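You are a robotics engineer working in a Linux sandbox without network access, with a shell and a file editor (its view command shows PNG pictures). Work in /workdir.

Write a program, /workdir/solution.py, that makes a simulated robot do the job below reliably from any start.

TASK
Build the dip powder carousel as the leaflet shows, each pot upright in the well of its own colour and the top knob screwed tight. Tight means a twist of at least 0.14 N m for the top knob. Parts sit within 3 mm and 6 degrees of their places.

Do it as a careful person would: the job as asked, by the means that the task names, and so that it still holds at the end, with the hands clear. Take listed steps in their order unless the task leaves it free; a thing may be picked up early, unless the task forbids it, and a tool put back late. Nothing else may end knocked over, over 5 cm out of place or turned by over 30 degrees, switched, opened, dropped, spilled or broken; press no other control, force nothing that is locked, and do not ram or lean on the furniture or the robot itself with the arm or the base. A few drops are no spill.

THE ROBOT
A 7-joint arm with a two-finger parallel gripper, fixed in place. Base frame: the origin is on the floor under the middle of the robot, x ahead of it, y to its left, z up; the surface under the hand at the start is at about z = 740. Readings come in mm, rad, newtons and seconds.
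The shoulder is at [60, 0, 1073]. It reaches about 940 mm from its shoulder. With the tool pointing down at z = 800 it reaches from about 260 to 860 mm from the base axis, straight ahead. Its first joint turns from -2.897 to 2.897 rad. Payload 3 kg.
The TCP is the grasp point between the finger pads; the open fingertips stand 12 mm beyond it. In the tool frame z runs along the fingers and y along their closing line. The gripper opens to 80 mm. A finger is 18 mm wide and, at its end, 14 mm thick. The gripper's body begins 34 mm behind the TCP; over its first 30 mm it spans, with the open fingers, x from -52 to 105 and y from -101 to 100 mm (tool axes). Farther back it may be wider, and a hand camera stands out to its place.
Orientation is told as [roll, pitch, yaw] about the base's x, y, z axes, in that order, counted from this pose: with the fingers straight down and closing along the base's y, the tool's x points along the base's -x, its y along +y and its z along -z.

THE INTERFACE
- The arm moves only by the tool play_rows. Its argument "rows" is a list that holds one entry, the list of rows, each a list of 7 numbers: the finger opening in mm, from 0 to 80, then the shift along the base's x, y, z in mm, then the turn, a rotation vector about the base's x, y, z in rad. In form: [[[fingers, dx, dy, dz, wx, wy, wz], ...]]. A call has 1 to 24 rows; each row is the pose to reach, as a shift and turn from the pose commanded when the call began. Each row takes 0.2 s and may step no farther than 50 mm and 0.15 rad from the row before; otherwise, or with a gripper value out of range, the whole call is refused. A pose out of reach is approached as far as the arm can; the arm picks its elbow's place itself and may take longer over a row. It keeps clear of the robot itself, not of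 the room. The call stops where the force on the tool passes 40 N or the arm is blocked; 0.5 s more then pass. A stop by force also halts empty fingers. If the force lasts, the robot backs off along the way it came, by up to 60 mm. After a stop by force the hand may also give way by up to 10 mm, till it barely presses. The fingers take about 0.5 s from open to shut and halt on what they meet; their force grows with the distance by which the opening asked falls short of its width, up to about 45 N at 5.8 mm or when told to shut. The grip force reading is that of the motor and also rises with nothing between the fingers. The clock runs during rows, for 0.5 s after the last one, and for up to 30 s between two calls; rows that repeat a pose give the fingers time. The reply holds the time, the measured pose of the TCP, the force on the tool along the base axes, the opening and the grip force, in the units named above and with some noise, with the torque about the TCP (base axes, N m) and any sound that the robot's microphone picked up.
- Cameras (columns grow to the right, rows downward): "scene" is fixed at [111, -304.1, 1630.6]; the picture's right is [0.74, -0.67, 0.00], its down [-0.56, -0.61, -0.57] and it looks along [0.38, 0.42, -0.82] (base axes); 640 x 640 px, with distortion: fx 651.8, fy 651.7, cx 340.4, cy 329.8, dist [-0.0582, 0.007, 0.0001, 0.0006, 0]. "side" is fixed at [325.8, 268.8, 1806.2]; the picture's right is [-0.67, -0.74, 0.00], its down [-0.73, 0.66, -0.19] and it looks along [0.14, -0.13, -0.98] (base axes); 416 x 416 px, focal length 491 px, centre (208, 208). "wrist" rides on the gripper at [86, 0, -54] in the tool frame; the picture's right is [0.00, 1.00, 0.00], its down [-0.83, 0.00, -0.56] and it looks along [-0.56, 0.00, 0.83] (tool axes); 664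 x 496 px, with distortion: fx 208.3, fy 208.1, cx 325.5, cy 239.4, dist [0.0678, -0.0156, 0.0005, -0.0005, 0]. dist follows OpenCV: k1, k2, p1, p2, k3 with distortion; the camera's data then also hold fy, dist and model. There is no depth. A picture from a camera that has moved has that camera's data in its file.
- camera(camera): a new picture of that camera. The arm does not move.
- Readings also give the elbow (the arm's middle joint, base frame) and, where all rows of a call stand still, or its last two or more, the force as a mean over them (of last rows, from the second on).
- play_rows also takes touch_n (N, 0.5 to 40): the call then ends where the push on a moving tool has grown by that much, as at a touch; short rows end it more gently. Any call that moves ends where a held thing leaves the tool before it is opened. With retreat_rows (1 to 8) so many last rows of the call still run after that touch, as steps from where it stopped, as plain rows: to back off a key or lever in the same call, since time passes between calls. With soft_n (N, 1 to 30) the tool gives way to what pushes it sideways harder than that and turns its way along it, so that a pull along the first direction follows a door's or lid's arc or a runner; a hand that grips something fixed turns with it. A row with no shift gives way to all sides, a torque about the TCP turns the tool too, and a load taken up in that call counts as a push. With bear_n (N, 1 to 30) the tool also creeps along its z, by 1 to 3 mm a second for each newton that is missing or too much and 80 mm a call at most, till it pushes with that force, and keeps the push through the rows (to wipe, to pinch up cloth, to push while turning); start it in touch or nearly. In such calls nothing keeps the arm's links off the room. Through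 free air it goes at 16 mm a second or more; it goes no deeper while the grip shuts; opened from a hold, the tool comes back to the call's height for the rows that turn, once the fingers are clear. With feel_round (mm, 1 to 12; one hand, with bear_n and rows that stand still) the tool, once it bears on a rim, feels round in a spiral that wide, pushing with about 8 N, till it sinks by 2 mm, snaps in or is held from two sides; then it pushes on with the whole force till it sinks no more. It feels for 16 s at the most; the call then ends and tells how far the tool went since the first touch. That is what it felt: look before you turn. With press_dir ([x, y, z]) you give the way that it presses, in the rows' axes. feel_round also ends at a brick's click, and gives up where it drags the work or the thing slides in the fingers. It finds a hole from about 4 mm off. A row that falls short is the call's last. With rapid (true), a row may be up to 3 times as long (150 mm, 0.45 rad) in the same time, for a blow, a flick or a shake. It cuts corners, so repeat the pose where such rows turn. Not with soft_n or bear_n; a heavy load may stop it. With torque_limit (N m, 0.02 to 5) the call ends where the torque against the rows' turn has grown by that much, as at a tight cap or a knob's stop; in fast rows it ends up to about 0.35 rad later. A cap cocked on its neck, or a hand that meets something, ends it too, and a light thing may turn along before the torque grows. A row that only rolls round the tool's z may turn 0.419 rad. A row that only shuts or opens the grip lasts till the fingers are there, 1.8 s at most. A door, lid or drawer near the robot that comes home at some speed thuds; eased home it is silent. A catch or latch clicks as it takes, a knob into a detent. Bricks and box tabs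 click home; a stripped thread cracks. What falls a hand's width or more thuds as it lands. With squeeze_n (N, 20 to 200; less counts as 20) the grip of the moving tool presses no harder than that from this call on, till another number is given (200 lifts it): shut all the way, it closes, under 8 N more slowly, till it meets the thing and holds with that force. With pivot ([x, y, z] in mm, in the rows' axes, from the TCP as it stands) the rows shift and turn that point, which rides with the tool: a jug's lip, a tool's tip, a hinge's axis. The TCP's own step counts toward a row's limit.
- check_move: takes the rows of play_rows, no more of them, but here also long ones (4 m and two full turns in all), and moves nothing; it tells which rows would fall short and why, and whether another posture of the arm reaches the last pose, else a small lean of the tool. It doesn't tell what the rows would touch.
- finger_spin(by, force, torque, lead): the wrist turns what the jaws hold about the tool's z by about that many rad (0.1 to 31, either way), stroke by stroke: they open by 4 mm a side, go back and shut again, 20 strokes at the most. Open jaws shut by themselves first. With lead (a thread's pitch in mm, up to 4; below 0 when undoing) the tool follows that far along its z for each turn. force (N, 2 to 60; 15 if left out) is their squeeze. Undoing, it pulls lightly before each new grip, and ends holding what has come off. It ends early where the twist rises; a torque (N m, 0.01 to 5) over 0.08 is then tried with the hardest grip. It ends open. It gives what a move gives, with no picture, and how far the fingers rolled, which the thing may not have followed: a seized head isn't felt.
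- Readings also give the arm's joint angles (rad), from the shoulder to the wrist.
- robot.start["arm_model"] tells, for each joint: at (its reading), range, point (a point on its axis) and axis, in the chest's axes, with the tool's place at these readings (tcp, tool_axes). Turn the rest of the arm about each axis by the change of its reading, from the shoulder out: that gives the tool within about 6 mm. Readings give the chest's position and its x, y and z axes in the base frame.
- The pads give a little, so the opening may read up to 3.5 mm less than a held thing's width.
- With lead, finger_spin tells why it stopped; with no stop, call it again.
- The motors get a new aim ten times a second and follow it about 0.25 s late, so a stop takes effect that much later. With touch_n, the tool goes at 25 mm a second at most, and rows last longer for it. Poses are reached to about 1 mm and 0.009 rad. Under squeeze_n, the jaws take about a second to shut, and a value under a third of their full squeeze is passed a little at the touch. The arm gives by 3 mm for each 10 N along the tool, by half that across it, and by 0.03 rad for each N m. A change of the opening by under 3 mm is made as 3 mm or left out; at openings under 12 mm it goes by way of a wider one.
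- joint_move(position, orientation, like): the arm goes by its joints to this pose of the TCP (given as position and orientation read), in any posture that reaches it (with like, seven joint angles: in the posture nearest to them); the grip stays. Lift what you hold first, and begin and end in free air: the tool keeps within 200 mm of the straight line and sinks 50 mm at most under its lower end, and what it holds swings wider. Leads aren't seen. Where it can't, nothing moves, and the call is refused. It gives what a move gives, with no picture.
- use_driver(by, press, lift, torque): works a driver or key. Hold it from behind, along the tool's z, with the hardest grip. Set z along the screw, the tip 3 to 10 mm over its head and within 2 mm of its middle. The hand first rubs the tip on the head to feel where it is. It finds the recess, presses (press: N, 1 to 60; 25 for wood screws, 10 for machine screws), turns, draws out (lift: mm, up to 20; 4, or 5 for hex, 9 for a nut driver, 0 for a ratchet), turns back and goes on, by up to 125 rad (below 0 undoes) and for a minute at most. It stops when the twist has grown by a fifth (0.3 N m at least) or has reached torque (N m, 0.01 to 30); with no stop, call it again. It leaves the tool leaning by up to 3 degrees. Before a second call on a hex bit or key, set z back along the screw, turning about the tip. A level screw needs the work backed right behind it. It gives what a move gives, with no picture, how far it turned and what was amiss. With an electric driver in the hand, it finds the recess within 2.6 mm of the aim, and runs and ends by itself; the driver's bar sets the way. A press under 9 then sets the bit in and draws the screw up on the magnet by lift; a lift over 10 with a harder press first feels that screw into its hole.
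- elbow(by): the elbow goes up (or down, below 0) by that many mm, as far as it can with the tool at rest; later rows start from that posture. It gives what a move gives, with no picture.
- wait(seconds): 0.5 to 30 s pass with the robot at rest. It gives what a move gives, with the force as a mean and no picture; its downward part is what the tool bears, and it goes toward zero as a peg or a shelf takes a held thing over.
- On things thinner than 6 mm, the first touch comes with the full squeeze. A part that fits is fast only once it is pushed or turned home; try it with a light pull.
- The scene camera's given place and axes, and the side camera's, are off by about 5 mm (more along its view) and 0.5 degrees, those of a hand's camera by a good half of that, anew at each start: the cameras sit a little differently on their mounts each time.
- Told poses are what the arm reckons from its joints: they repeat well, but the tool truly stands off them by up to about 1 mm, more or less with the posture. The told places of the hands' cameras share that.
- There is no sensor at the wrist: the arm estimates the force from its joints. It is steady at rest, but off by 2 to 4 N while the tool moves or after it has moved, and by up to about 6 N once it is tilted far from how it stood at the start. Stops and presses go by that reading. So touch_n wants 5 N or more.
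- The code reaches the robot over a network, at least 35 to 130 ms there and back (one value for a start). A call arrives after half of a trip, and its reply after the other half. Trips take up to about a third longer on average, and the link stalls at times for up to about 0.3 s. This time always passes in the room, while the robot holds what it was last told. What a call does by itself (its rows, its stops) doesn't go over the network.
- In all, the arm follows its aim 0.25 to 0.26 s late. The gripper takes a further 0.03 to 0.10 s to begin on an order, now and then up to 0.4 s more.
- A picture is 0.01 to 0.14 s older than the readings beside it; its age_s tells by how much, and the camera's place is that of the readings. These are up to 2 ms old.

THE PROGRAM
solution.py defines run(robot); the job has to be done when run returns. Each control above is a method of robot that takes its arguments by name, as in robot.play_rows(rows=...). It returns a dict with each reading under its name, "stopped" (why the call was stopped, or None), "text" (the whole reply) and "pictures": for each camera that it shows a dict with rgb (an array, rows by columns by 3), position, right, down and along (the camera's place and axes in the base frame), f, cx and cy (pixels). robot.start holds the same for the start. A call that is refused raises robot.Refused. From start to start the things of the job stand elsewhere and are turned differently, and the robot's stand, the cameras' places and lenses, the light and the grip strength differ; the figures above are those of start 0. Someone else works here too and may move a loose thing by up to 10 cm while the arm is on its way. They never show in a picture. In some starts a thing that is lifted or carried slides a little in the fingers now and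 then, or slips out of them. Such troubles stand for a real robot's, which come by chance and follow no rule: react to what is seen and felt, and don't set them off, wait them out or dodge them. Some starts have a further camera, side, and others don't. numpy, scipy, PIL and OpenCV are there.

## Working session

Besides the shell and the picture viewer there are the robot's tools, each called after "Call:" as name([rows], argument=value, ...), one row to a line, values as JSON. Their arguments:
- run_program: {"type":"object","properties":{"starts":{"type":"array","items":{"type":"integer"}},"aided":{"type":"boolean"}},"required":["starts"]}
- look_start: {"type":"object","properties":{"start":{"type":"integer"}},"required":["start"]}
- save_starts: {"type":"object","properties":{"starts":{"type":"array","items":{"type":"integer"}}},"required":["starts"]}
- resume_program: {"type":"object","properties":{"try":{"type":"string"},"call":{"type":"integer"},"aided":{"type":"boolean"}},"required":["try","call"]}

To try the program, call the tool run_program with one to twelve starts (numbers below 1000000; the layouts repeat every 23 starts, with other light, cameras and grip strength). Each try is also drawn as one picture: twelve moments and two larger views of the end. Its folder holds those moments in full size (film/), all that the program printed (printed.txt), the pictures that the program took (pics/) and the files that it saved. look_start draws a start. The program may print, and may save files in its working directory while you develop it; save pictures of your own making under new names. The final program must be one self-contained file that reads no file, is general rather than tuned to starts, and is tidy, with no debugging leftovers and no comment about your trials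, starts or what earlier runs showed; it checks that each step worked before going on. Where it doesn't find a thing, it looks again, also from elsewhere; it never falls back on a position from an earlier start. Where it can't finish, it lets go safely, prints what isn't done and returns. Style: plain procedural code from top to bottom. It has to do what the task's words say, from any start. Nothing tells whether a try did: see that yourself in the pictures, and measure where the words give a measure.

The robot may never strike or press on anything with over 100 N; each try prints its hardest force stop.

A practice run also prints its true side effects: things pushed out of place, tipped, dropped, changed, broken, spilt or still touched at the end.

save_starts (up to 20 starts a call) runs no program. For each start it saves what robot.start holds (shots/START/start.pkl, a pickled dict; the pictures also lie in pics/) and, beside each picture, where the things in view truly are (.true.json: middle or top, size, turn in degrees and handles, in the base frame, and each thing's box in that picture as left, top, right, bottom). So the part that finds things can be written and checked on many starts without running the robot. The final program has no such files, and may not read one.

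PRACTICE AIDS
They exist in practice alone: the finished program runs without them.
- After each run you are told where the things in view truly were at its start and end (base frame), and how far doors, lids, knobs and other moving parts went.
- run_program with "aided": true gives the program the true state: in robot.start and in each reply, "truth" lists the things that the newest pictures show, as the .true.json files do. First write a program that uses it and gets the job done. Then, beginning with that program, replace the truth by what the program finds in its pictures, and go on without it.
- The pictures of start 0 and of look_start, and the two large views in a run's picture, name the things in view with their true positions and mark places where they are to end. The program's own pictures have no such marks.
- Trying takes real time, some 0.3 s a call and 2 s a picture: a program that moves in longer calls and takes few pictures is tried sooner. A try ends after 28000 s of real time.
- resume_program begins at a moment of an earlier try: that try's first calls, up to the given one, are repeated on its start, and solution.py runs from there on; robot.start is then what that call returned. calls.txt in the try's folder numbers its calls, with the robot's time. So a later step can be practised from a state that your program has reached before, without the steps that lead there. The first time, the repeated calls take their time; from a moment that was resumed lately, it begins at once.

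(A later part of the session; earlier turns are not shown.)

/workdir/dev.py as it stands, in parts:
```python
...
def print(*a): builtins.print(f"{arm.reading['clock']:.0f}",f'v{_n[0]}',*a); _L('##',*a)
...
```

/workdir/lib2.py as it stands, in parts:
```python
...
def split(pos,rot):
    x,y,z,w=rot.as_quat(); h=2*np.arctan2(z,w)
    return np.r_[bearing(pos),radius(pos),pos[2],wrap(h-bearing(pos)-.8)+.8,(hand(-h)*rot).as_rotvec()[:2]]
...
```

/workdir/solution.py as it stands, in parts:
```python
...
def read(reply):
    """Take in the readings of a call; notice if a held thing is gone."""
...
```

Call:
run_program(starts=[502,505,506,508,511,513,515,517,519,520,522,524])

```text
start 502: the program ran to its end; ended at 1360 s after 675 calls; force stops 0; side effects: none; picture: runs/043_start502/film.png
truly, at the start (base frame, mm): carousel foot middle [341.0, 479.0, 802.0], turned -39.0 degrees; red powder pot middle [134.0, 593.0, 763.0], turned -45.0 degrees; orange powder pot middle [127.0, 427.0, 760.0], turned 52.0 degrees; yellow powder pot middle [75.0, 754.0, 757.0], turned 116.0 degrees; green powder pot middle [-74.0, 607.0, 757.0], turned -118.0 degrees; blue powder pot middle [240.0, 572.0, 763.0], turned 19.0 degrees; purple powder pot middle [90.0, 549.0, 763.0], turned -45.0 degrees; white turntable middle [376.0, 263.0, 756.0], turned -46.0 degrees; white powder pot middle [135.0, 504.0, 763.0], turned -45.0 degrees; pink powder pot middle [177.0, 637.0, 763.0], turned -45.0 degrees; beige powder pot middle [46.0, 506.0, 763.0], turned -45.0 degrees; brown powder pot middle [179.0, 548.0, 763.0], turned -45.0 degrees; grey powder pot middle [-13.0, 654.0, 757.0], turned -24.0 degrees; black powder pot middle [22.0, 716.0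, 757.0], turned -130.0 degrees; teal turntable middle [523.0, 375.0, 756.0], turned -45.0 degrees; spacer sleeve middle [174.0, 734.0, 760.0], turned -17.0 degrees
truly, at the end (base frame, mm): carousel foot middle [341.0, 478.0, 802.0], turned -39.0 degrees; red powder pot middle [292.0, 451.0, 782.0], turned -109.0 degrees; orange powder pot middle [341.0, 421.0, 782.0], turned -25.0 degrees; yellow powder pot middle [390.0, 449.0, 782.0], turned 177.0 degrees; green powder pot middle [391.0, 506.0, 782.0], turned -21.0 degrees; blue powder pot middle [342.0, 535.0, 782.0], turned -131.0 degrees; purple powder pot middle [292.0, 507.0, 782.0], turned -165.0 degrees; white turntable middle [341.0, 478.0, 776.0], turned -30.0 degrees; white powder pot middle [292.0, 451.0, 842.0], turned -97.0 degrees; pink powder pot middle [340.0, 421.0, 842.0], turned -44.0 degrees; beige powder pot middle [390.0, 448.0, 842.0], turned 5.0 degrees; brown powder pot middle [392.0, 505.0, 842.0], turned 126.0 degrees; grey powder pot middle [343.0, 535.0, 842.0], turned 139.0 degrees; black powder pot middle [293.0, 508.0, 842.0], turned 103.0 degrees; teal turntable middle [341.0, 478.0, 836.0], turned -32.0 degrees; spacer sleeve middle [341.0, 478.0, 806.0], turned -24.0 degrees
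orange pot: it is not where it was
orange pot: it does not sit in its well
knob: it does not go onto the thread
knob: it is not tight on its seat
The carousel is built.

start 505: the program ran to its end; ended at 1167 s after 590 calls; force stops 0; side effects: none; picture: runs/043_start505/film.png
truly, at the start (base frame, mm): carousel foot middle [450.0, 473.0, 802.0], turned -153.0 degrees; red powder pot middle [275.0, 593.0, 763.0], turned -45.0 degrees; orange powder pot middle [233.0, 460.0, 763.0], turned -45.0 degrees; yellow powder pot middle [216.0, 755.0, 757.0], turned -162.0 degrees; green powder pot middle [261.0, 675.0, 763.0], turned 10.0 degrees; blue powder pot middle [364.0, 592.0, 763.0], turned -45.0 degrees; purple powder pot middle [231.0, 549.0, 763.0], turned -45.0 degrees; white turntable middle [511.0, 262.0, 756.0], turned -44.0 degrees; white powder pot middle [276.0, 504.0, 763.0], turned -45.0 degrees; pink powder pot middle [319.0, 637.0, 763.0], turned -45.0 degrees; beige powder pot middle [187.0, 506.0, 763.0], turned -45.0 degrees; brown powder pot middle [320.0, 548.0, 763.0], turned -45.0 degrees; grey powder pot middle [141.0, 668.0, 757.0], turned 138.0 degrees; black powder pot middle [191.0, 626.0, 763.0], turned 14.0 degrees; teal turntable middle [640.0, 395.0, 756.0], turned -45.0 degrees; spacer sleeve middle [400.0, 651.0, 760.0], turned 175.0 degrees
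truly, at the end (base frame, mm): carousel foot middle [450.0, 473.0, 802.0], turned -153.0 degrees; red powder pot middle [397.0, 453.0, 782.0], turned -114.0 degrees; orange powder pot middle [441.0, 417.0, 782.0], turned -153.0 degrees; yellow powder pot middle [495.0, 437.0, 782.0], turned -79.0 degrees; green powder pot middle [504.0, 493.0, 782.0], turned 78.0 degrees; blue powder pot middle [460.0, 529.0, 782.0], turned 121.0 degrees; purple powder pot middle [407.0, 510.0, 782.0], turned -86.0 degrees; white turntable middle [451.0, 473.0, 776.0], turned -39.0 degrees; white powder pot middle [397.0, 455.0, 842.0], turned -62.0 degrees; pink powder pot middle [440.0, 417.0, 842.0], turned -42.0 degrees; beige powder pot middle [494.0, 435.0, 842.0], turned 11.0 degrees; brown powder pot middle [505.0, 491.0, 842.0], turned 140.0 degrees; grey powder pot middle [462.0, 529.0, 842.0], turned -55.0 degrees; black powder pot middle [408.0, 511.0, 842.0], turned -115.0 degrees; teal turntable middle [451.0, 473.0, 836.0], turned -41.0 degrees; spacer sleeve middle [451.0, 473.0, 806.0], turned -168.0 degrees
green pot: it is not where it was
green pot: it does not sit in its well
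The carousel is built.

start 506: the program ran to its end; ended at 1178 s after 567 calls; force stops 0; side effects: none; picture: runs/043_start506/film.png
truly, at the start (base frame, mm): carousel foot middle [535.0, 54.0, 802.0], turned -79.0 degrees; red powder pot middle [464.0, 275.0, 763.0], turned -90.0 degrees; orange powder pot middle [340.0, 211.0, 763.0], turned -90.0 degrees; yellow powder pot middle [526.0, 339.0, 763.0], turned -90.0 degrees; green powder pot middle [325.0, 431.0, 757.0], turned -1.0 degrees; blue powder pot middle [532.0, 171.0, 762.0], turned -1.0 degrees; purple powder pot middle [402.0, 275.0, 763.0], turned -90.0 degrees; white turntable middle [398.0, -166.0, 756.0], turned -85.0 degrees; white powder pot middle [402.0, 211.0, 763.0], turned -90.0 degrees; pink powder pot middle [526.0, 275.0, 763.0], turned -90.0 degrees; beige powder pot middle [340.0, 275.0, 763.0], turned -90.0 degrees; brown powder pot middle [464.0, 211.0, 763.0], turned -90.0 degrees; grey powder pot middle [518.0, 408.0, 757.0], turned -92.0 degrees; black powder pot middle [426.0, 387.0, 760.0], turned 148.0 degrees; teal turntable middle [585.0, -155.0, 756.0], turned -90.0 degrees; spacer sleeve middle [648.0, 229.0, 754.0], turned 51.0 degrees
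truly, at the end (base frame, mm): carousel foot middle [535.0, 54.0, 802.0], turned -79.0 degrees; red powder pot middle [482.0, 76.0, 782.0], turned 110.0 degrees; orange powder pot middle [489.0, 20.0, 782.0], turned 163.0 degrees; yellow powder pot middle [541.0, -2.0, 782.0], turned -49.0 degrees; green powder pot middle [587.0, 32.0, 782.0], turned 126.0 degrees; blue powder pot middle [581.0, 88.0, 782.0], turned -74.0 degrees; purple powder pot middle [528.0, 110.0, 782.0], turned 50.0 degrees; white turntable middle [535.0, 54.0, 776.0], turned -83.0 degrees; white powder pot middle [483.0, 75.0, 842.0], turned -146.0 degrees; pink powder pot middle [490.0, 19.0, 842.0], turned -88.0 degrees; beige powder pot middle [543.0, -2.0, 842.0], turned -45.0 degrees; brown powder pot middle [588.0, 32.0, 842.0], turned 83.0 degrees; grey powder pot middle [580.0, 89.0, 842.0], turned 74.0 degrees; black powder pot middle [527.0, 110.0, 842.0], turned 17.0 degrees; teal turntable middle [535.0, 54.0, 836.0], turned -82.0 degrees; spacer sleeve middle [535.0, 54.0, 806.0], turned 62.0 degrees
The carousel is built.

start 508: the program ran to its end; ended at 1090 s after 565 calls; force stops 0; side effects: none; picture: runs/043_start508/film.png
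truly, at the start (base frame, mm): carousel foot middle [490.0, 515.0, 802.0], turned 19.0 degrees; red powder pot middle [275.0, 593.0, 763.0], turned -45.0 degrees; orange powder pot middle [233.0, 460.0, 763.0], turned -45.0 degrees; yellow powder pot middle [59.0, 619.0, 757.0], turned -7.0 degrees; green powder pot middle [179.0, 598.0, 763.0], turned 124.0 degrees; blue powder pot middle [364.0, 592.0, 763.0], turned -45.0 degrees; purple powder pot middle [231.0, 549.0, 763.0], turned -45.0 degrees; white turntable middle [547.0, 219.0, 756.0], turned -42.0 degrees; white powder pot middle [276.0, 504.0, 763.0], turned -45.0 degrees; pink powder pot middle [319.0, 637.0, 763.0], turned -45.0 degrees; beige powder pot middle [187.0, 506.0, 763.0], turned -45.0 degrees; brown powder pot middle [320.0, 548.0, 763.0], turned -45.0 degrees; grey powder pot middle [241.0, 716.0, 761.0], turned 58.0 degrees; black powder pot middle [230.0, 639.0, 763.0], turned -45.0 degrees; teal turntable middle [670.0, 365.0, 756.0], turned -49.0 degrees; spacer sleeve middle [461.0, 696.0, 754.0], turned 146.0 degrees
truly, at the end (base frame, mm): carousel foot middle [490.0, 515.0, 802.0], turned 19.0 degrees; red powder pot middle [436.0, 494.0, 782.0], turned -113.0 degrees; orange powder pot middle [481.0, 460.0, 782.0], turned -153.0 degrees; yellow powder pot middle [534.0, 479.0, 782.0], turned 34.0 degrees; green powder pot middle [543.0, 536.0, 782.0], turned -122.0 degrees; blue powder pot middle [499.0, 572.0, 782.0], turned 122.0 degrees; purple powder pot middle [446.0, 552.0, 782.0], turned -85.0 degrees; white turntable middle [490.0, 516.0, 776.0], turned -39.0 degrees; white powder pot middle [437.0, 497.0, 842.0], turned -94.0 degrees; pink powder pot middle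 [479.0, 460.0, 842.0], turned -43.0 degrees; beige powder pot middle [534.0, 478.0, 842.0], turned 11.0 degrees; brown powder pot middle [545.0, 534.0, 842.0], turned 110.0 degrees; grey powder pot middle [502.0, 572.0, 842.0], turned -128.0 degrees; black powder pot middle [448.0, 554.0, 842.0], turned -160.0 degrees; teal turntable middle [490.0, 516.0, 836.0], turned -41.0 degrees; spacer sleeve middle [490.0, 516.0, 806.0], turned 157.0 degrees
The carousel is built.

start 511: the program ran to its end; ended at 1126 s after 557 calls; force stops 0; side effects: none; picture: runs/043_start511/film.png
truly, at the start (base frame, mm): carousel foot middle [383.0, 405.0, 802.0], turned -73.0 degrees; red powder pot middle [204.0, 523.0, 763.0], turned -45.0 degrees; orange powder pot middle [162.0, 390.0, 763.0], turned -45.0 degrees; yellow powder pot middle [22.0, 583.0, 757.0], turned 150.0 degrees; green powder pot middle [104.0, 541.0, 763.0], turned 104.0 degrees; blue powder pot middle [293.0, 521.0, 763.0], turned -45.0 degrees; purple powder pot middle [161.0, 479.0, 763.0], turned -45.0 degrees; white turntable middle [462.0, 165.0, 756.0], turned -36.0 degrees; white powder pot middle [206.0, 433.0, 763.0], turned -45.0 degrees; pink powder pot middle [248.0, 566.0, 763.0], turned -45.0 degrees; beige powder pot middle [117.0, 435.0, 763.0], turned -45.0 degrees; brown powder pot middle [250.0, 477.0, 763.0], turned -45.0 degrees; grey powder pot middle [193.0, 709.0, 757.0], turned 90.0 degrees; black powder pot middle [101.0, 645.0, 757.0], turned -130.0 degrees; teal turntable middle [594.0, 304.0, 756.0], turned -45.0 degrees; spacer sleeve middle [364.0, 634.0, 754.0], turned 130.0 degrees
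truly, at the end (base frame, mm): carousel foot middle [383.0, 405.0, 802.0], turned -73.0 degrees; red powder pot middle [330.0, 384.0, 782.0], turned -117.0 degrees; orange powder pot middle [375.0, 349.0, 782.0], turned -157.0 degrees; yellow powder pot middle [428.0, 369.0, 782.0], turned -172.0 degrees; green powder pot middle [437.0, 425.0, 782.0], turned -151.0 degrees; blue powder pot middle [392.0, 461.0, 782.0], turned 116.0 degrees; purple powder pot middle [340.0, 441.0, 782.0], turned 97.0 degrees; white turntable middle [383.0, 405.0, 776.0], turned -39.0 degrees; white powder pot middle [330.0, 385.0, 842.0], turned -66.0 degrees; pink powder pot middle [375.0, 348.0, 842.0], turned -44.0 degrees; beige powder pot middle [428.0, 368.0, 842.0], turned 4.0 degrees; brown powder pot middle [438.0, 424.0, 842.0], turned 138.0 degrees; grey powder pot middle [394.0, 461.0, 842.0], turned -99.0 degrees; black powder pot middle [340.0, 441.0, 842.0], turned 101.0 degrees; teal turntable middle [384.0, 405.0, 836.0], turned -40.0 degrees; spacer sleeve middle [384.0, 405.0, 806.0], turned 137.0 degrees
The carousel is built.

start 513: the program ran to its end; ended at 1073 s after 550 calls; force stops 0; side effects: none; picture: runs/043_start513/film.png
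truly, at the start (base frame, mm): carousel foot middle [456.0, 413.0, 802.0], turned -56.0 degrees; red powder pot middle [275.0, 523.0, 763.0], turned -45.0 degrees; orange powder pot middle [233.0, 390.0, 763.0], turned -45.0 degrees; yellow powder pot middle [268.0, 651.0, 763.0], turned -180.0 degrees; green powder pot middle [150.0, 641.0, 757.0], turned -77.0 degrees; blue powder pot middle [364.0, 521.0, 763.0], turned -45.0 degrees; purple powder pot middle [231.0, 479.0, 763.0], turned -45.0 degrees; white turntable middle [544.0, 154.0, 756.0], turned -40.0 degrees; white powder pot middle [276.0, 433.0, 763.0], turned -45.0 degrees; pink powder pot middle [319.0, 566.0, 763.0], turned -45.0 degrees; beige powder pot middle [171.0, 434.0, 763.0], turned -93.0 degrees; brown powder pot middle [320.0, 477.0, 763.0], turned -45.0 degrees; grey powder pot middle [186.0, 524.0, 763.0], turned -45.0 degrees; black powder pot middle [230.0, 568.0, 763.0], turned -45.0 degrees; teal turntable middle [658.0, 309.0, 756.0], turned -47.0 degrees; spacer sleeve middle [442.0, 627.0, 754.0], turned -130.0 degrees
truly, at the end (base frame, mm): carousel foot middle [456.0, 413.0, 802.0], turned -56.0 degrees; red powder pot middle [402.0, 396.0, 782.0], turned -116.0 degrees; orange powder pot middle [443.0, 358.0, 782.0], turned -163.0 degrees; yellow powder pot middle [497.0, 373.0, 782.0], turned -125.0 degrees; green powder pot middle [511.0, 429.0, 782.0], turned 38.0 degrees; blue powder pot middle [469.0, 468.0, 782.0], turned 110.0 degrees; purple powder pot middle [415.0, 451.0, 782.0], turned -177.0 degrees; white turntable middle [456.0, 413.0, 776.0], turned -43.0 degrees; white powder pot middle [402.0, 395.0, 842.0], turned -72.0 degrees; pink powder pot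 middle [445.0, 356.0, 842.0], turned -39.0 degrees; beige powder pot middle [499.0, 374.0, 842.0], turned -38.0 degrees; brown powder pot middle [511.0, 430.0, 842.0], turned 132.0 degrees; grey powder pot middle [468.0, 468.0, 842.0], turned 129.0 degrees; black powder pot middle [414.0, 451.0, 842.0], turned -160.0 degrees; teal turntable middle [456.0, 413.0, 836.0], turned -42.0 degrees; spacer sleeve middle [456.0, 412.0, 806.0], turned -110.0 degrees
The carousel is built.

start 515: the program ran to its end; ended at 1373 s after 674 calls; force stops 0; side effects: none; picture: runs/043_start515/film.png
truly, at the start (base frame, mm): carousel foot middle [460.0, 517.0, 802.0], turned -142.0 degrees; red powder pot middle [240.0, 629.0, 763.0], turned -45.0 degrees; orange powder pot middle [227.0, 463.0, 761.0], turned 41.0 degrees; yellow powder pot middle [165.0, 641.0, 763.0], turned 137.0 degrees; green powder pot middle [202.0, 838.0, 757.0], turned 79.0 degrees; blue powder pot middle [329.0, 627.0, 763.0], turned -45.0 degrees; purple powder pot middle [196.0, 585.0, 763.0], turned -45.0 degrees; white turntable middle [507.0, 251.0, 756.0], turned -59.0 degrees; white powder pot middle [241.0, 540.0, 763.0], turned -45.0 degrees; pink powder pot middle [284.0, 672.0, 763.0], turned -45.0 degrees; beige powder pot middle [161.0, 536.0, 763.0], turned 153.0 degrees; brown powder pot middle [285.0, 583.0, 763.0], turned -45.0 degrees; grey powder pot middle [64.0, 687.0, 757.0], turned 157.0 degrees; black powder pot middle [131.0, 726.0, 757.0], turned -70.0 degrees; teal turntable middle [629.0, 410.0, 756.0], turned -45.0 degrees; spacer sleeve middle [248.0, 738.0, 760.0], turned 37.0 degrees
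truly, at the end (base frame, mm): carousel foot middle [460.0, 517.0, 802.0], turned -142.0 degrees; red powder pot middle [408.0, 495.0, 782.0], turned -27.0 degrees; orange powder pot middle [452.0, 460.0, 782.0], turned -35.0 degrees; yellow powder pot middle [505.0, 481.0, 782.0], turned -171.0 degrees; green powder pot middle [513.0, 538.0, 782.0], turned -162.0 degrees; blue powder pot middle [469.0, 573.0, 782.0], turned 118.0 degrees; purple powder pot middle [416.0, 552.0, 782.0], turned -173.0 degrees; white turntable middle [460.0, 517.0, 776.0], turned -38.0 degrees; white powder pot middle [408.0, 496.0, 842.0], turned -96.0 degrees; pink powder pot middle [452.0, 460.0, 842.0], turned -44.0 degrees; beige powder pot middle [505.0, 481.0, 842.0], turned -154.0 degrees; brown powder pot middle [514.0, 537.0, 842.0], turned -56.0 degrees; grey powder pot middle [470.0, 573.0, 842.0], turned -43.0 degrees; black powder pot middle [417.0, 553.0, 842.0], turned 168.0 degrees; teal turntable middle [460.0, 517.0, 836.0], turned -39.0 degrees; spacer sleeve middle [460.0, 517.0, 806.0], turned 34.0 degrees
white turntable: it slipped out of the fingers
white turntable: it is not on its seat
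green pot: it has to be stood up and gripped anew
green pot: it does not sit in its well
brown pot: it slipped out of the fingers
brown pot: it does not sit in its well
The carousel is built.

start 517: the program ran to its end; ended at 1104 s after 581 calls; force stops 0; side effects: none; picture: runs/043_start517/film.png
truly, at the start (base frame, mm): carousel foot middle [387.0, 490.0, 802.0], turned 51.0 degrees; red powder pot middle [169.0, 558.0, 763.0], turned -45.0 degrees; orange powder pot middle [139.0, 415.0, 763.0], turned 103.0 degrees; yellow powder pot middle [24.0, 620.0, 757.0], turned 149.0 degrees; green powder pot middle [36.0, 515.0, 763.0], turned -45.0 degrees; blue powder pot middle [258.0, 556.0, 763.0], turned -45.0 degrees; purple powder pot middle [125.0, 514.0, 763.0], turned -45.0 degrees; white turntable middle [421.0, 192.0, 756.0], turned -148.0 degrees; white powder pot middle [170.0, 469.0, 763.0], turned -45.0 degrees; pink powder pot middle [213.0, 602.0, 763.0], turned -45.0 degrees; beige powder pot middle [81.0, 470.0, 763.0], turned -45.0 degrees; brown powder pot middle [214.0, 513.0, 763.0], turned -45.0 degrees; grey powder pot middle [80.0, 559.0, 763.0], turned -45.0 degrees; black powder pot middle [120.0, 636.0, 763.0], turned 9.0 degrees; teal turntable middle [551.0, 343.0, 756.0], turned -43.0 degrees; spacer sleeve middle [339.0, 654.0, 754.0], turned 43.0 degrees
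truly, at the end (base frame, mm): carousel foot middle [387.0, 490.0, 802.0], turned 51.0 degrees; red powder pot middle [337.0, 463.0, 782.0], turned -108.0 degrees; orange powder pot middle [385.0, 433.0, 782.0], turned -19.0 degrees; yellow powder pot middle [435.0, 458.0, 782.0], turned -167.0 degrees; green powder pot middle [438.0, 516.0, 782.0], turned 61.0 degrees; blue powder pot middle [391.0, 547.0, 782.0], turned 120.0 degrees; purple powder pot middle [340.0, 521.0, 782.0], turned -168.0 degrees; white turntable middle [388.0, 490.0, 776.0], turned -33.0 degrees; white powder pot middle [336.0, 465.0, 842.0], turned -97.0 degrees; pink powder pot middle [383.0, 432.0, 842.0], turned -43.0 degrees; beige powder pot middle [434.0, 457.0, 842.0], turned 4.0 degrees; brown powder pot middle [438.0, 514.0, 842.0], turned 118.0 degrees; grey powder pot middle [392.0, 546.0, 842.0], turned 123.0 degrees; black powder pot middle [340.0, 522.0, 842.0], turned -112.0 degrees; teal turntable middle [387.0, 490.0, 836.0], turned -34.0 degrees; spacer sleeve middle [387.0, 490.0, 806.0], turned 70.0 degrees
The carousel is built.

start 519: the program ran to its end; ended at 1198 s after 611 calls; force stops 0; side effects: none; picture: runs/043_start519/film.png
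truly, at the start (base frame, mm): carousel foot middle [631.0, 112.0, 802.0], turned -175.0 degrees; red powder pot middle [564.0, 325.0, 763.0], turned -90.0 degrees; orange powder pot middle [440.0, 261.0, 763.0], turned -90.0 degrees; yellow powder pot middle [625.0, 479.0, 757.0], turned -177.0 degrees; green powder pot middle [426.0, 415.0, 763.0], turned 159.0 degrees; blue powder pot middle [618.0, 319.0, 763.0], turned -91.0 degrees; purple powder pot middle [502.0, 325.0, 763.0], turned -90.0 degrees; white turntable middle [491.0, -107.0, 756.0], turned 180.0 degrees; white powder pot middle [502.0, 261.0, 763.0], turned -90.0 degrees; pink powder pot middle [691.0, 248.0, 763.0], turned 91.0 degrees; beige powder pot middle [440.0, 325.0, 763.0], turned -90.0 degrees; brown powder pot middle [613.0, 250.0, 763.0], turned -94.0 degrees; grey powder pot middle [427.0, 477.0, 757.0], turned -1.0 degrees; black powder pot middle [564.0, 389.0, 763.0], turned -90.0 degrees; teal turntable middle [686.0, -133.0, 756.0], turned -91.0 degrees; spacer sleeve middle [742.0, 369.0, 751.0], turned 82.0 degrees
truly, at the end (base frame, mm): carousel foot middle [631.0, 112.0, 802.0], turned -175.0 degrees; red powder pot middle [577.0, 129.0, 782.0], turned -151.0 degrees; orange powder pot middle [588.0, 73.0, 782.0], turned 168.0 degrees; yellow powder pot middle [642.0, 56.0, 782.0], turned -106.0 degrees; green powder pot middle [685.0, 94.0, 782.0], turned -97.0 degrees; blue powder pot middle [673.0, 150.0, 782.0], turned 163.0 degrees; purple powder pot middle [619.0, 167.0, 782.0], turned 147.0 degrees; white turntable middle [631.0, 112.0, 776.0], turned -78.0 degrees; white powder pot middle [577.0, 130.0, 842.0], turned -140.0 degrees; pink powder pot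 middle [588.0, 74.0, 842.0], turned -88.0 degrees; beige powder pot middle [641.0, 57.0, 842.0], turned -40.0 degrees; brown powder pot middle [684.0, 94.0, 842.0], turned 125.0 degrees; grey powder pot middle [674.0, 150.0, 842.0], turned 157.0 degrees; black powder pot middle [619.0, 169.0, 842.0], turned 150.0 degrees; teal turntable middle [631.0, 112.0, 836.0], turned -79.0 degrees; spacer sleeve middle [631.0, 112.0, 806.0], turned 12.0 degrees
sleeve: it has to be stood up and gripped anew
sleeve: it is not on the post
The carousel is built.

start 520: the program ran to its end; ended at 1152 s after 581 calls; force stops 0; side effects: none; picture: runs/043_start520/film.png
truly, at the start (base frame, mm): carousel foot middle [473.0, 428.0, 802.0], turned -138.0 degrees; red powder pot middle [310.0, 558.0, 763.0], turned -45.0 degrees; orange powder pot middle [268.0, 425.0, 763.0], turned -45.0 degrees; yellow powder pot middle [282.0, 760.0, 757.0], turned -51.0 degrees; green powder pot middle [177.0, 515.0, 763.0], turned -45.0 degrees; blue powder pot middle [400.0, 556.0, 763.0], turned -45.0 degrees; purple powder pot middle [267.0, 514.0, 763.0], turned -45.0 degrees; white turntable middle [568.0, 213.0, 756.0], turned -47.0 degrees; white powder pot middle [312.0, 469.0, 763.0], turned -45.0 degrees; pink powder pot middle [354.0, 602.0, 763.0], turned -45.0 degrees; beige powder pot middle [223.0, 470.0, 763.0], turned -45.0 degrees; brown powder pot middle [356.0, 513.0, 763.0], turned -45.0 degrees; grey powder pot middle [156.0, 608.0, 757.0], turned -160.0 degrees; black powder pot middle [240.0, 619.0, 763.0], turned 139.0 degrees; teal turntable middle [700.0, 339.0, 756.0], turned -45.0 degrees; spacer sleeve middle [491.0, 666.0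, 754.0], turned 170.0 degrees
truly, at the end (base frame, mm): carousel foot middle [473.0, 428.0, 802.0], turned -138.0 degrees; red powder pot middle [418.0, 413.0, 782.0], turned -36.0 degrees; orange powder pot middle [459.0, 372.0, 782.0], turned -161.0 degrees; yellow powder pot middle [514.0, 387.0, 782.0], turned 3.0 degrees; green powder pot middle [529.0, 442.0, 782.0], turned 54.0 degrees; blue powder pot middle [489.0, 482.0, 782.0], turned 109.0 degrees; purple powder pot middle [434.0, 468.0, 782.0], turned 180.0 degrees; white turntable middle [473.0, 428.0, 776.0], turned -45.0 degrees; white powder pot middle [419.0, 413.0, 842.0], turned -65.0 degrees; pink powder pot middle [459.0, 373.0, 842.0], turned -42.0 degrees; beige powder pot middle [513.0, 388.0, 842.0], turned 11.0 degrees; brown powder pot middle [529.0, 442.0, 842.0], turned 142.0 degrees; grey powder pot middle [489.0, 483.0, 842.0], turned 5.0 degrees; black powder pot middle [433.0, 468.0, 842.0], turned 20.0 degrees; teal turntable middle [473.0, 428.0, 836.0], turned -45.0 degrees; spacer sleeve middle [473.0, 427.0, 806.0], turned -126.0 degrees
sleeve: it is not where it was
sleeve: it is not on the post
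The carousel is built.

start 522: the program ran to its end; ended at 1135 s after 549 calls; force stops 0; side effects: none; picture: runs/043_start522/film.png
truly, at the start (base frame, mm): carousel foot middle [314.0, 467.0, 802.0], turned -54.0 degrees; red powder pot middle [134.0, 593.0, 763.0], turned -45.0 degrees; orange powder pot middle [113.0, 444.0, 763.0], turned 58.0 degrees; yellow powder pot middle [113.0, 798.0, 757.0], turned 40.0 degrees; green powder pot middle [22.0, 599.0, 763.0], turned 63.0 degrees; blue powder pot middle [223.0, 592.0, 763.0], turned -45.0 degrees; purple powder pot middle [76.0, 571.0, 763.0], turned -48.0 degrees; white turntable middle [373.0, 242.0, 756.0], turned -32.0 degrees; white powder pot middle [135.0, 504.0, 763.0], turned -45.0 degrees; pink powder pot middle [177.0, 637.0, 763.0], turned -45.0 degrees; beige powder pot middle [46.0, 506.0, 763.0], turned -45.0 degrees; brown powder pot middle [179.0, 548.0, 763.0], turned -45.0 degrees; grey powder pot middle [18.0, 721.0, 757.0], turned 145.0 degrees; black powder pot middle [88.0, 639.0, 763.0], turned -45.0 degrees; teal turntable middle [503.0, 392.0, 756.0], turned -45.0 degrees; spacer sleeve middle [204.0, 783.0, 754.0], turned 80.0 degrees
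truly, at the end (base frame, mm): carousel foot middle [314.0, 467.0, 802.0], turned -54.0 degrees; red powder pot middle [267.0, 436.0, 782.0], turned -105.0 degrees; orange powder pot middle [317.0, 409.0, 782.0], turned -59.0 degrees; yellow powder pot middle [364.0, 440.0, 782.0], turned 99.0 degrees; green powder pot middle [361.0, 497.0, 782.0], turned 173.0 degrees; blue powder pot middle [311.0, 523.0, 782.0], turned 132.0 degrees; purple powder pot middle [264.0, 492.0, 782.0], turned -90.0 degrees; white turntable middle [314.0, 466.0, 776.0], turned -27.0 degrees; white powder pot middle [265.0, 438.0, 842.0], turned -127.0 degrees; pink powder pot middle [314.0, 410.0, 842.0], turned -42.0 degrees; beige powder pot middle [364.0, 438.0, 842.0], turned 5.0 degrees; brown powder pot middle [364.0, 495.0, 842.0], turned 149.0 degrees; grey powder pot middle [314.0, 524.0, 842.0], turned -47.0 degrees; black powder pot middle [265.0, 495.0, 842.0], turned -164.0 degrees; teal turntable middle [314.0, 467.0, 836.0], turned -30.0 degrees; spacer sleeve middle [314.0, 466.0, 806.0], turned 87.0 degrees
The carousel is built.

start 524: the program ran to its end; ended at 1567 s after 814 calls; force stops 0; side effects: none; picture: runs/043_start524/film.png
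truly, at the start (base frame, mm): carousel foot middle [439.0, 380.0, 802.0], turned 157.0 degrees; red powder pot middle [240.0, 487.0, 763.0], turned -45.0 degrees; orange powder pot middle [221.0, 336.0, 763.0], turned -153.0 degrees; yellow powder pot middle [264.0, 648.0, 763.0], turned -20.0 degrees; green powder pot middle [139.0, 512.0, 763.0], turned 137.0 degrees; blue powder pot middle [343.0, 489.0, 763.0], turned 47.0 degrees; purple powder pot middle [196.0, 443.0, 763.0], turned -45.0 degrees; white turntable middle [490.0, 145.0, 756.0], turned -42.0 degrees; white powder pot middle [241.0, 398.0, 763.0], turned -45.0 degrees; pink powder pot middle [284.0, 531.0, 763.0], turned -45.0 degrees; beige powder pot middle [165.0, 373.0, 763.0], turned 157.0 degrees; brown powder pot middle [285.0, 442.0, 763.0], turned -45.0 degrees; grey powder pot middle [188.0, 620.0, 757.0], turned -50.0 degrees; black powder pot middle [194.0, 532.0, 763.0], turned -45.0 degrees; teal turntable middle [629.0, 269.0, 756.0], turned -45.0 degrees; spacer sleeve middle [325.0, 625.0, 757.0], turned -67.0 degrees
truly, at the end (base frame, mm): carousel foot middle [438.0, 380.0, 802.0], turned 157.0 degrees; red powder pot middle [384.0, 365.0, 782.0], turned -119.0 degrees; orange powder pot middle [425.0, 325.0, 782.0], turned 69.0 degrees; yellow powder pot middle [479.0, 340.0, 782.0], turned 34.0 degrees; green powder pot middle [494.0, 395.0, 782.0], turned -97.0 degrees; blue powder pot middle [453.0, 435.0, 782.0], turned -148.0 degrees; purple powder pot middle [399.0, 420.0, 782.0], turned 88.0 degrees; white turntable middle [439.0, 380.0, 776.0], turned -44.0 degrees; white powder pot middle [384.0, 366.0, 842.0], turned -97.0 degrees; pink powder pot middle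 [424.0, 325.0, 842.0], turned -102.0 degrees; beige powder pot middle [479.0, 338.0, 842.0], turned -152.0 degrees; brown powder pot middle [495.0, 393.0, 842.0], turned 118.0 degrees; grey powder pot middle [456.0, 434.0, 842.0], turned 53.0 degrees; black powder pot middle [400.0, 421.0, 842.0], turned -167.0 degrees; teal turntable middle [439.0, 380.0, 836.0], turned -46.0 degrees; spacer sleeve middle [439.0, 380.0, 806.0], turned -33.0 degrees
grey pot: it slipped out of the fingers
grey pot: it does not sit in its well
pink pot: it is not where it was
pink pot: it does not sit in its well
knob: it slipped out of the fingers
knob: it is not tight on its seat
knob: it has to be stood up and gripped anew
knob: it is not tight on its seat
knob: it has to be stood up and gripped anew
knob: it is not tight on its seat
The carousel is built.
```

```bash
cd /workdir; ls runs/043_start524 runs/043_start524/film | head -40; ls runs/043_start524/pics | tail -5
```

```text
runs/043_start524:
calls.txt
film
film.png
pics
printed.txt
solution.py

runs/043_start524/film:
00_0s.png
01_52s.png
02_118s.png
03_176s.png
04_250s.png
05_383s.png
06_527s.png
07_804s.png
08_942s.png
09_1102s.png
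10_1358s.png
11_1567s.png
845_wrist.png
854_wrist.json
854_wrist.png
867_wrist.json
867_wrist.png
```

View /workdir/runs/043_start524/film.png

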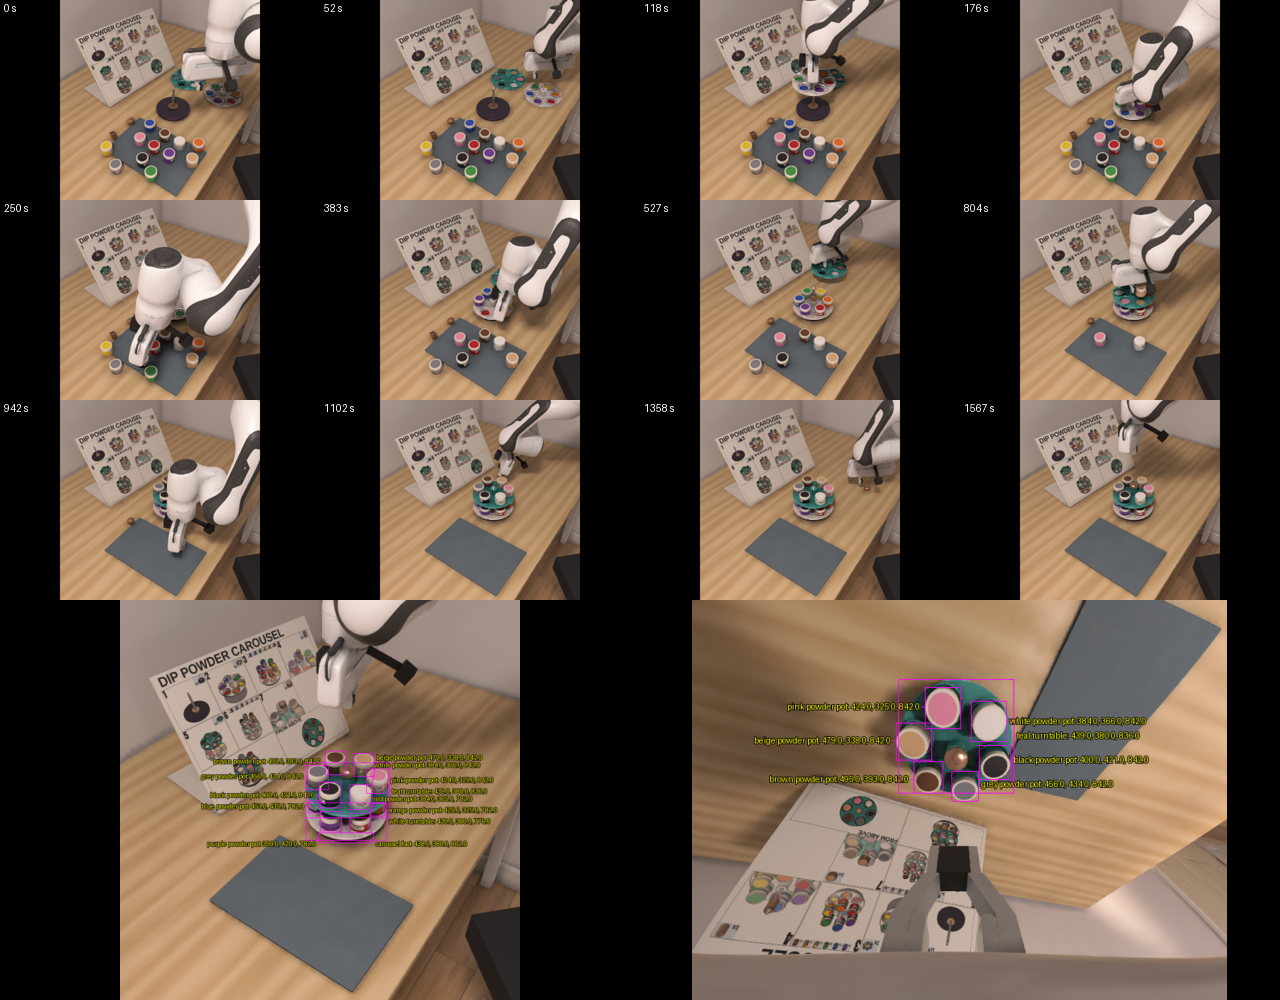

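```bash
cd /workdir; cat > t71.py <<'E'
import numpy as np,glob,cv2
# true end places copied from the run's reply: foot, white(x,y,yaw), red..purple, teal(x,y,yaw), white..black
D={502:[(341,478),(341,478,-30),(292,451),(341,421),(390,449),(391,506),(342,535),(292,507),(341,478,-32),(292,451),(340,421),(390,448),(392,505),(343,535),(293,508)],
505:[(450,473),(451,473,-39),(397,453),(441,417),(495,437),(504,493),(460,529),(407,510),(451,473,-41),(397,455),(440,417),(494,435),(505,491),(462,529),(408,511)],
506:[(535,54),(535,54,-83),(482,76),(489,20),(541,-2),(587,32),(581,88),(528,110),(535,54,-82),(483,75),(490,19),(543,-2),(588,32),(580,89),(527,110)],
508:[(490,515),(490,516,-39),(436,494),(481,460),(534,479),(543,536),(499,572),(446,552),(490,516,-41),(437,497),(479,460),(534,478),(545,534),(502,572),(448,554)],
511:[(383,405),(383,405,-39),(330,384),(375,349),(428,369),(437,425),(392,461),(340,441),(384,405,-40),(330,385),(375,348),(428,368),(438,424),(394,461),(340,441)],
513:[(456,413),(456,413,-43),(402,396),(443,358),(497,373),(511,429),(469,468),(415,451),(456,413,-42),(402,395),(445,356),(499,374),(511,430),(468,468),(414,451)],
515:[(460,517),(460,517,-38),(408,495),(452,460),(505,481),(513,538),(469,573),(416,552),(460,517,-39),(408,496),(452,460),(505,481),(514,537),(470,573),(417,553)],
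517:[(387,490),(388,490,-33),(337,463),(385,433),(435,458),(438,516),(391,547),(340,521),(387,490,-34),(336,465),(383,432),(434,457),(438,514),(392,546),(340,522)],
519:[(631,112),(631,112,-78),(577,129),(588,73),(642,56),(685,94),(673,150),(619,167),(631,112,-79),(577,130),(588,74),(641,57),(684,94),(674,150),(619,169)],
520:[(473,428),(473,428,-45),(418,413),(459,372),(514,387),(529,442),(489,482),(434,468),(473,428,-45),(419,413),(459,373),(513,388),(529,442),(489,483),(433,468)],
522:[(314,467),(314,466,-27),(267,436),(317,409),(364,440),(361,497),(311,523),(264,492),(314,467,-30),(265,438),(314,410),(364,438),(364,495),(314,524),(265,495)],
524:[(438,380),(439,380,-44),(384,365),(425,325),(479,340),(494,395),(453,435),(399,420),(439,380,-46),(384,366),(424,325),(479,338),(495,393),(456,434),(400,421)]}
for s,d in D.items():
    e=[]
    for k in (1,8):
        x,y,yaw=d[k]
        for i,p in enumerate(d[k+1:k+7][::-1]):
            a=np.radians(yaw+180-60*i); e.append(np.hypot(x+57*np.cos(a)-p[0],y+57*np.sin(a)-p[1]))
    print(s,'worst pot off its well %.1f mm'%max(e))
ims=[]
for s in D:
    f=sorted(glob.glob(f'runs/043_start{s}/pics/*_wrist.png'),key=lambda f:int(f.split('/')[-1].split('_')[0]))[-1]
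    im=cv2.imread(f)[20:320,170:490].copy(); cv2.putText(im,str(s),(5,20),0,.7,(0,255,255),2); ims.append(im)
cv2.imwrite('tmp/a.png',np.vstack([np.hstack(ims[i:i+4]) for i in (0,4,8)]))
E
python t71.py
```

```text
502 worst pot off its well 1.5 mm
505 worst pot off its well 1.2 mm
506 worst pot off its well 1.1 mm
508 worst pot off its well 1.8 mm
511 worst pot off its well 1.3 mm
513 worst pot off its well 1.5 mm
515 worst pot off its well 1.3 mm
517 worst pot off its well 1.3 mm
519 worst pot off its well 1.5 mm
520 worst pot off its well 1.6 mm
522 worst pot off its well 1.3 mm
524 worst pot off its well 1.5 mm
```

View /workdir/tmp/a.png

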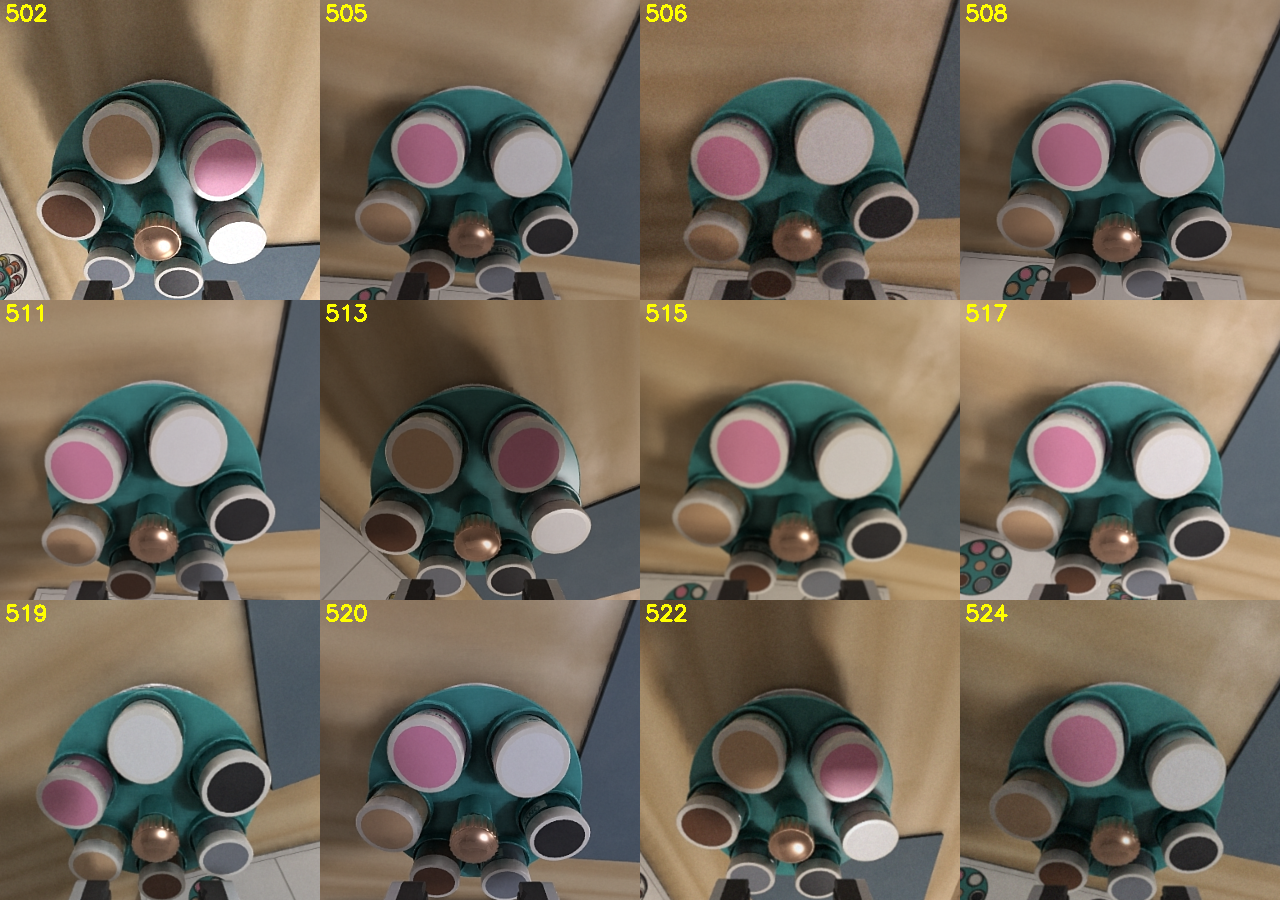

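```bash
cd /workdir; cmp solution.py runs/043_start524/solution.py && echo same-as-run; grep -n '#\|"""' src/b_vision.py src/c_find.py | cut -d: -f3- | cut -c1-170; python - <<'E'
import ast,re
s=open('solution.py').read(); t=ast.parse(s)
names=[n.name for n in t.body if isinstance(n,ast.FunctionDef)]
for n in t.body:
    if isinstance(n,ast.Assign):
        names+=[x.id for tg in n.targets for x in ast.walk(tg) if isinstance(x,ast.Name)]
    if isinstance(n,(ast.Import,ast.ImportFrom)): names+=[(a.asname or a.name) for a in n.names]
print('unused:',[n for n in names if len(re.findall(r'\b'+n+r'\b',s))<2])
print('prints:',re.findall(r'print\(.*',s))
E
```

```text
same-as-run
# ---------------------------------------------------------------- pictures
    """A picture of the hand camera with all that is needed to interpret it."""
    """Scale the colours so that the table's wood looks the same in any light."""
    """Pixels of points, allowing for the camera's shift and turn on its mount."""
    """Which points lie in the picture, hidden neither by the hand, nor by the leaflet, nor by the cylinders."""
    """Logarithms of red over green, of green over blue, and of the brightness."""
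# ---------------------------------------------------------------- measuring a known thing
    """Points of a round edge, perhaps behind a wall, across which one of up to two colour mixes falls outward."""
    """The edges by which a thing is measured, in its own frame."""
    """Search up to `reach` pixels across the thing's outline for the edges in a picture."""
    """The pose that fits the pictures best, within about `play` (x, y, z and three turns) of the given one.
    """
    """The camera's shift and turn on its mount, from pictures of a turntable that lies flat; near ones count most."""
# ---------------------------------------------------------------- finding things
    """A level grid of points; rows run along x and columns along y."""
    """The image as read `offset` cells farther on."""
    """The mean round each cell between two radii, given in cells."""
    """Places and scores of the local maxima, best first."""
    """A measure of colour on a grid, averaged over the views that see each point, and their number."""
    """The best pictures of a place; only one until the camera is calibrated, as several would disagree."""
    """Search for a turntable at the model's height by the six colours of its wells or their pots."""
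    """Where a picture shows a pale ring of a lid's size."""
    """How far the lid is from each of the colours, in the picture with the least glare on it."""
    """The thing as it would stand on the table and on the mat."""
    """The cheapest pairing of a table's rows with its columns, without the pairs that cost `most` or more."""
    """The pot if it stands in its well or leans on the well's wall."""
    """How the hues change across the silhouettes of things in these poses, and the lengths of their pieces."""
    """How well pots in these poses agree with a picture, in their silhouettes and in their colour beside the lid's."""
    """How well sleeves or knobs in these poses agree with a picture, in their silhouettes and their dark bores."""
    """The pose with this tilt near a place that fits the pictures best, by a narrowing random search."""
    """How a thing near a place most likely rests: upright, on its side or on its top."""
    """Search for a pot that shows no lid from above, at spots of its colour and at pale ones."""
    """Where the tops of small copper things show."""
    """Share out the places among the sleeve and the knob. An upright sleeve is then measured by its bore."""
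    """The middle of the leaflet's lower edge, and the direction in which it leans away."""
    """The thing as these pictures show it close to its known pose, or None if it is not there."""
unused: []
prints: ['print(f"{name}: {trouble}")', 'print("Not done:", ", ".join(name for name, *_ in steps() if name not in scene.done))', 'print("The carousel is built.")']
```

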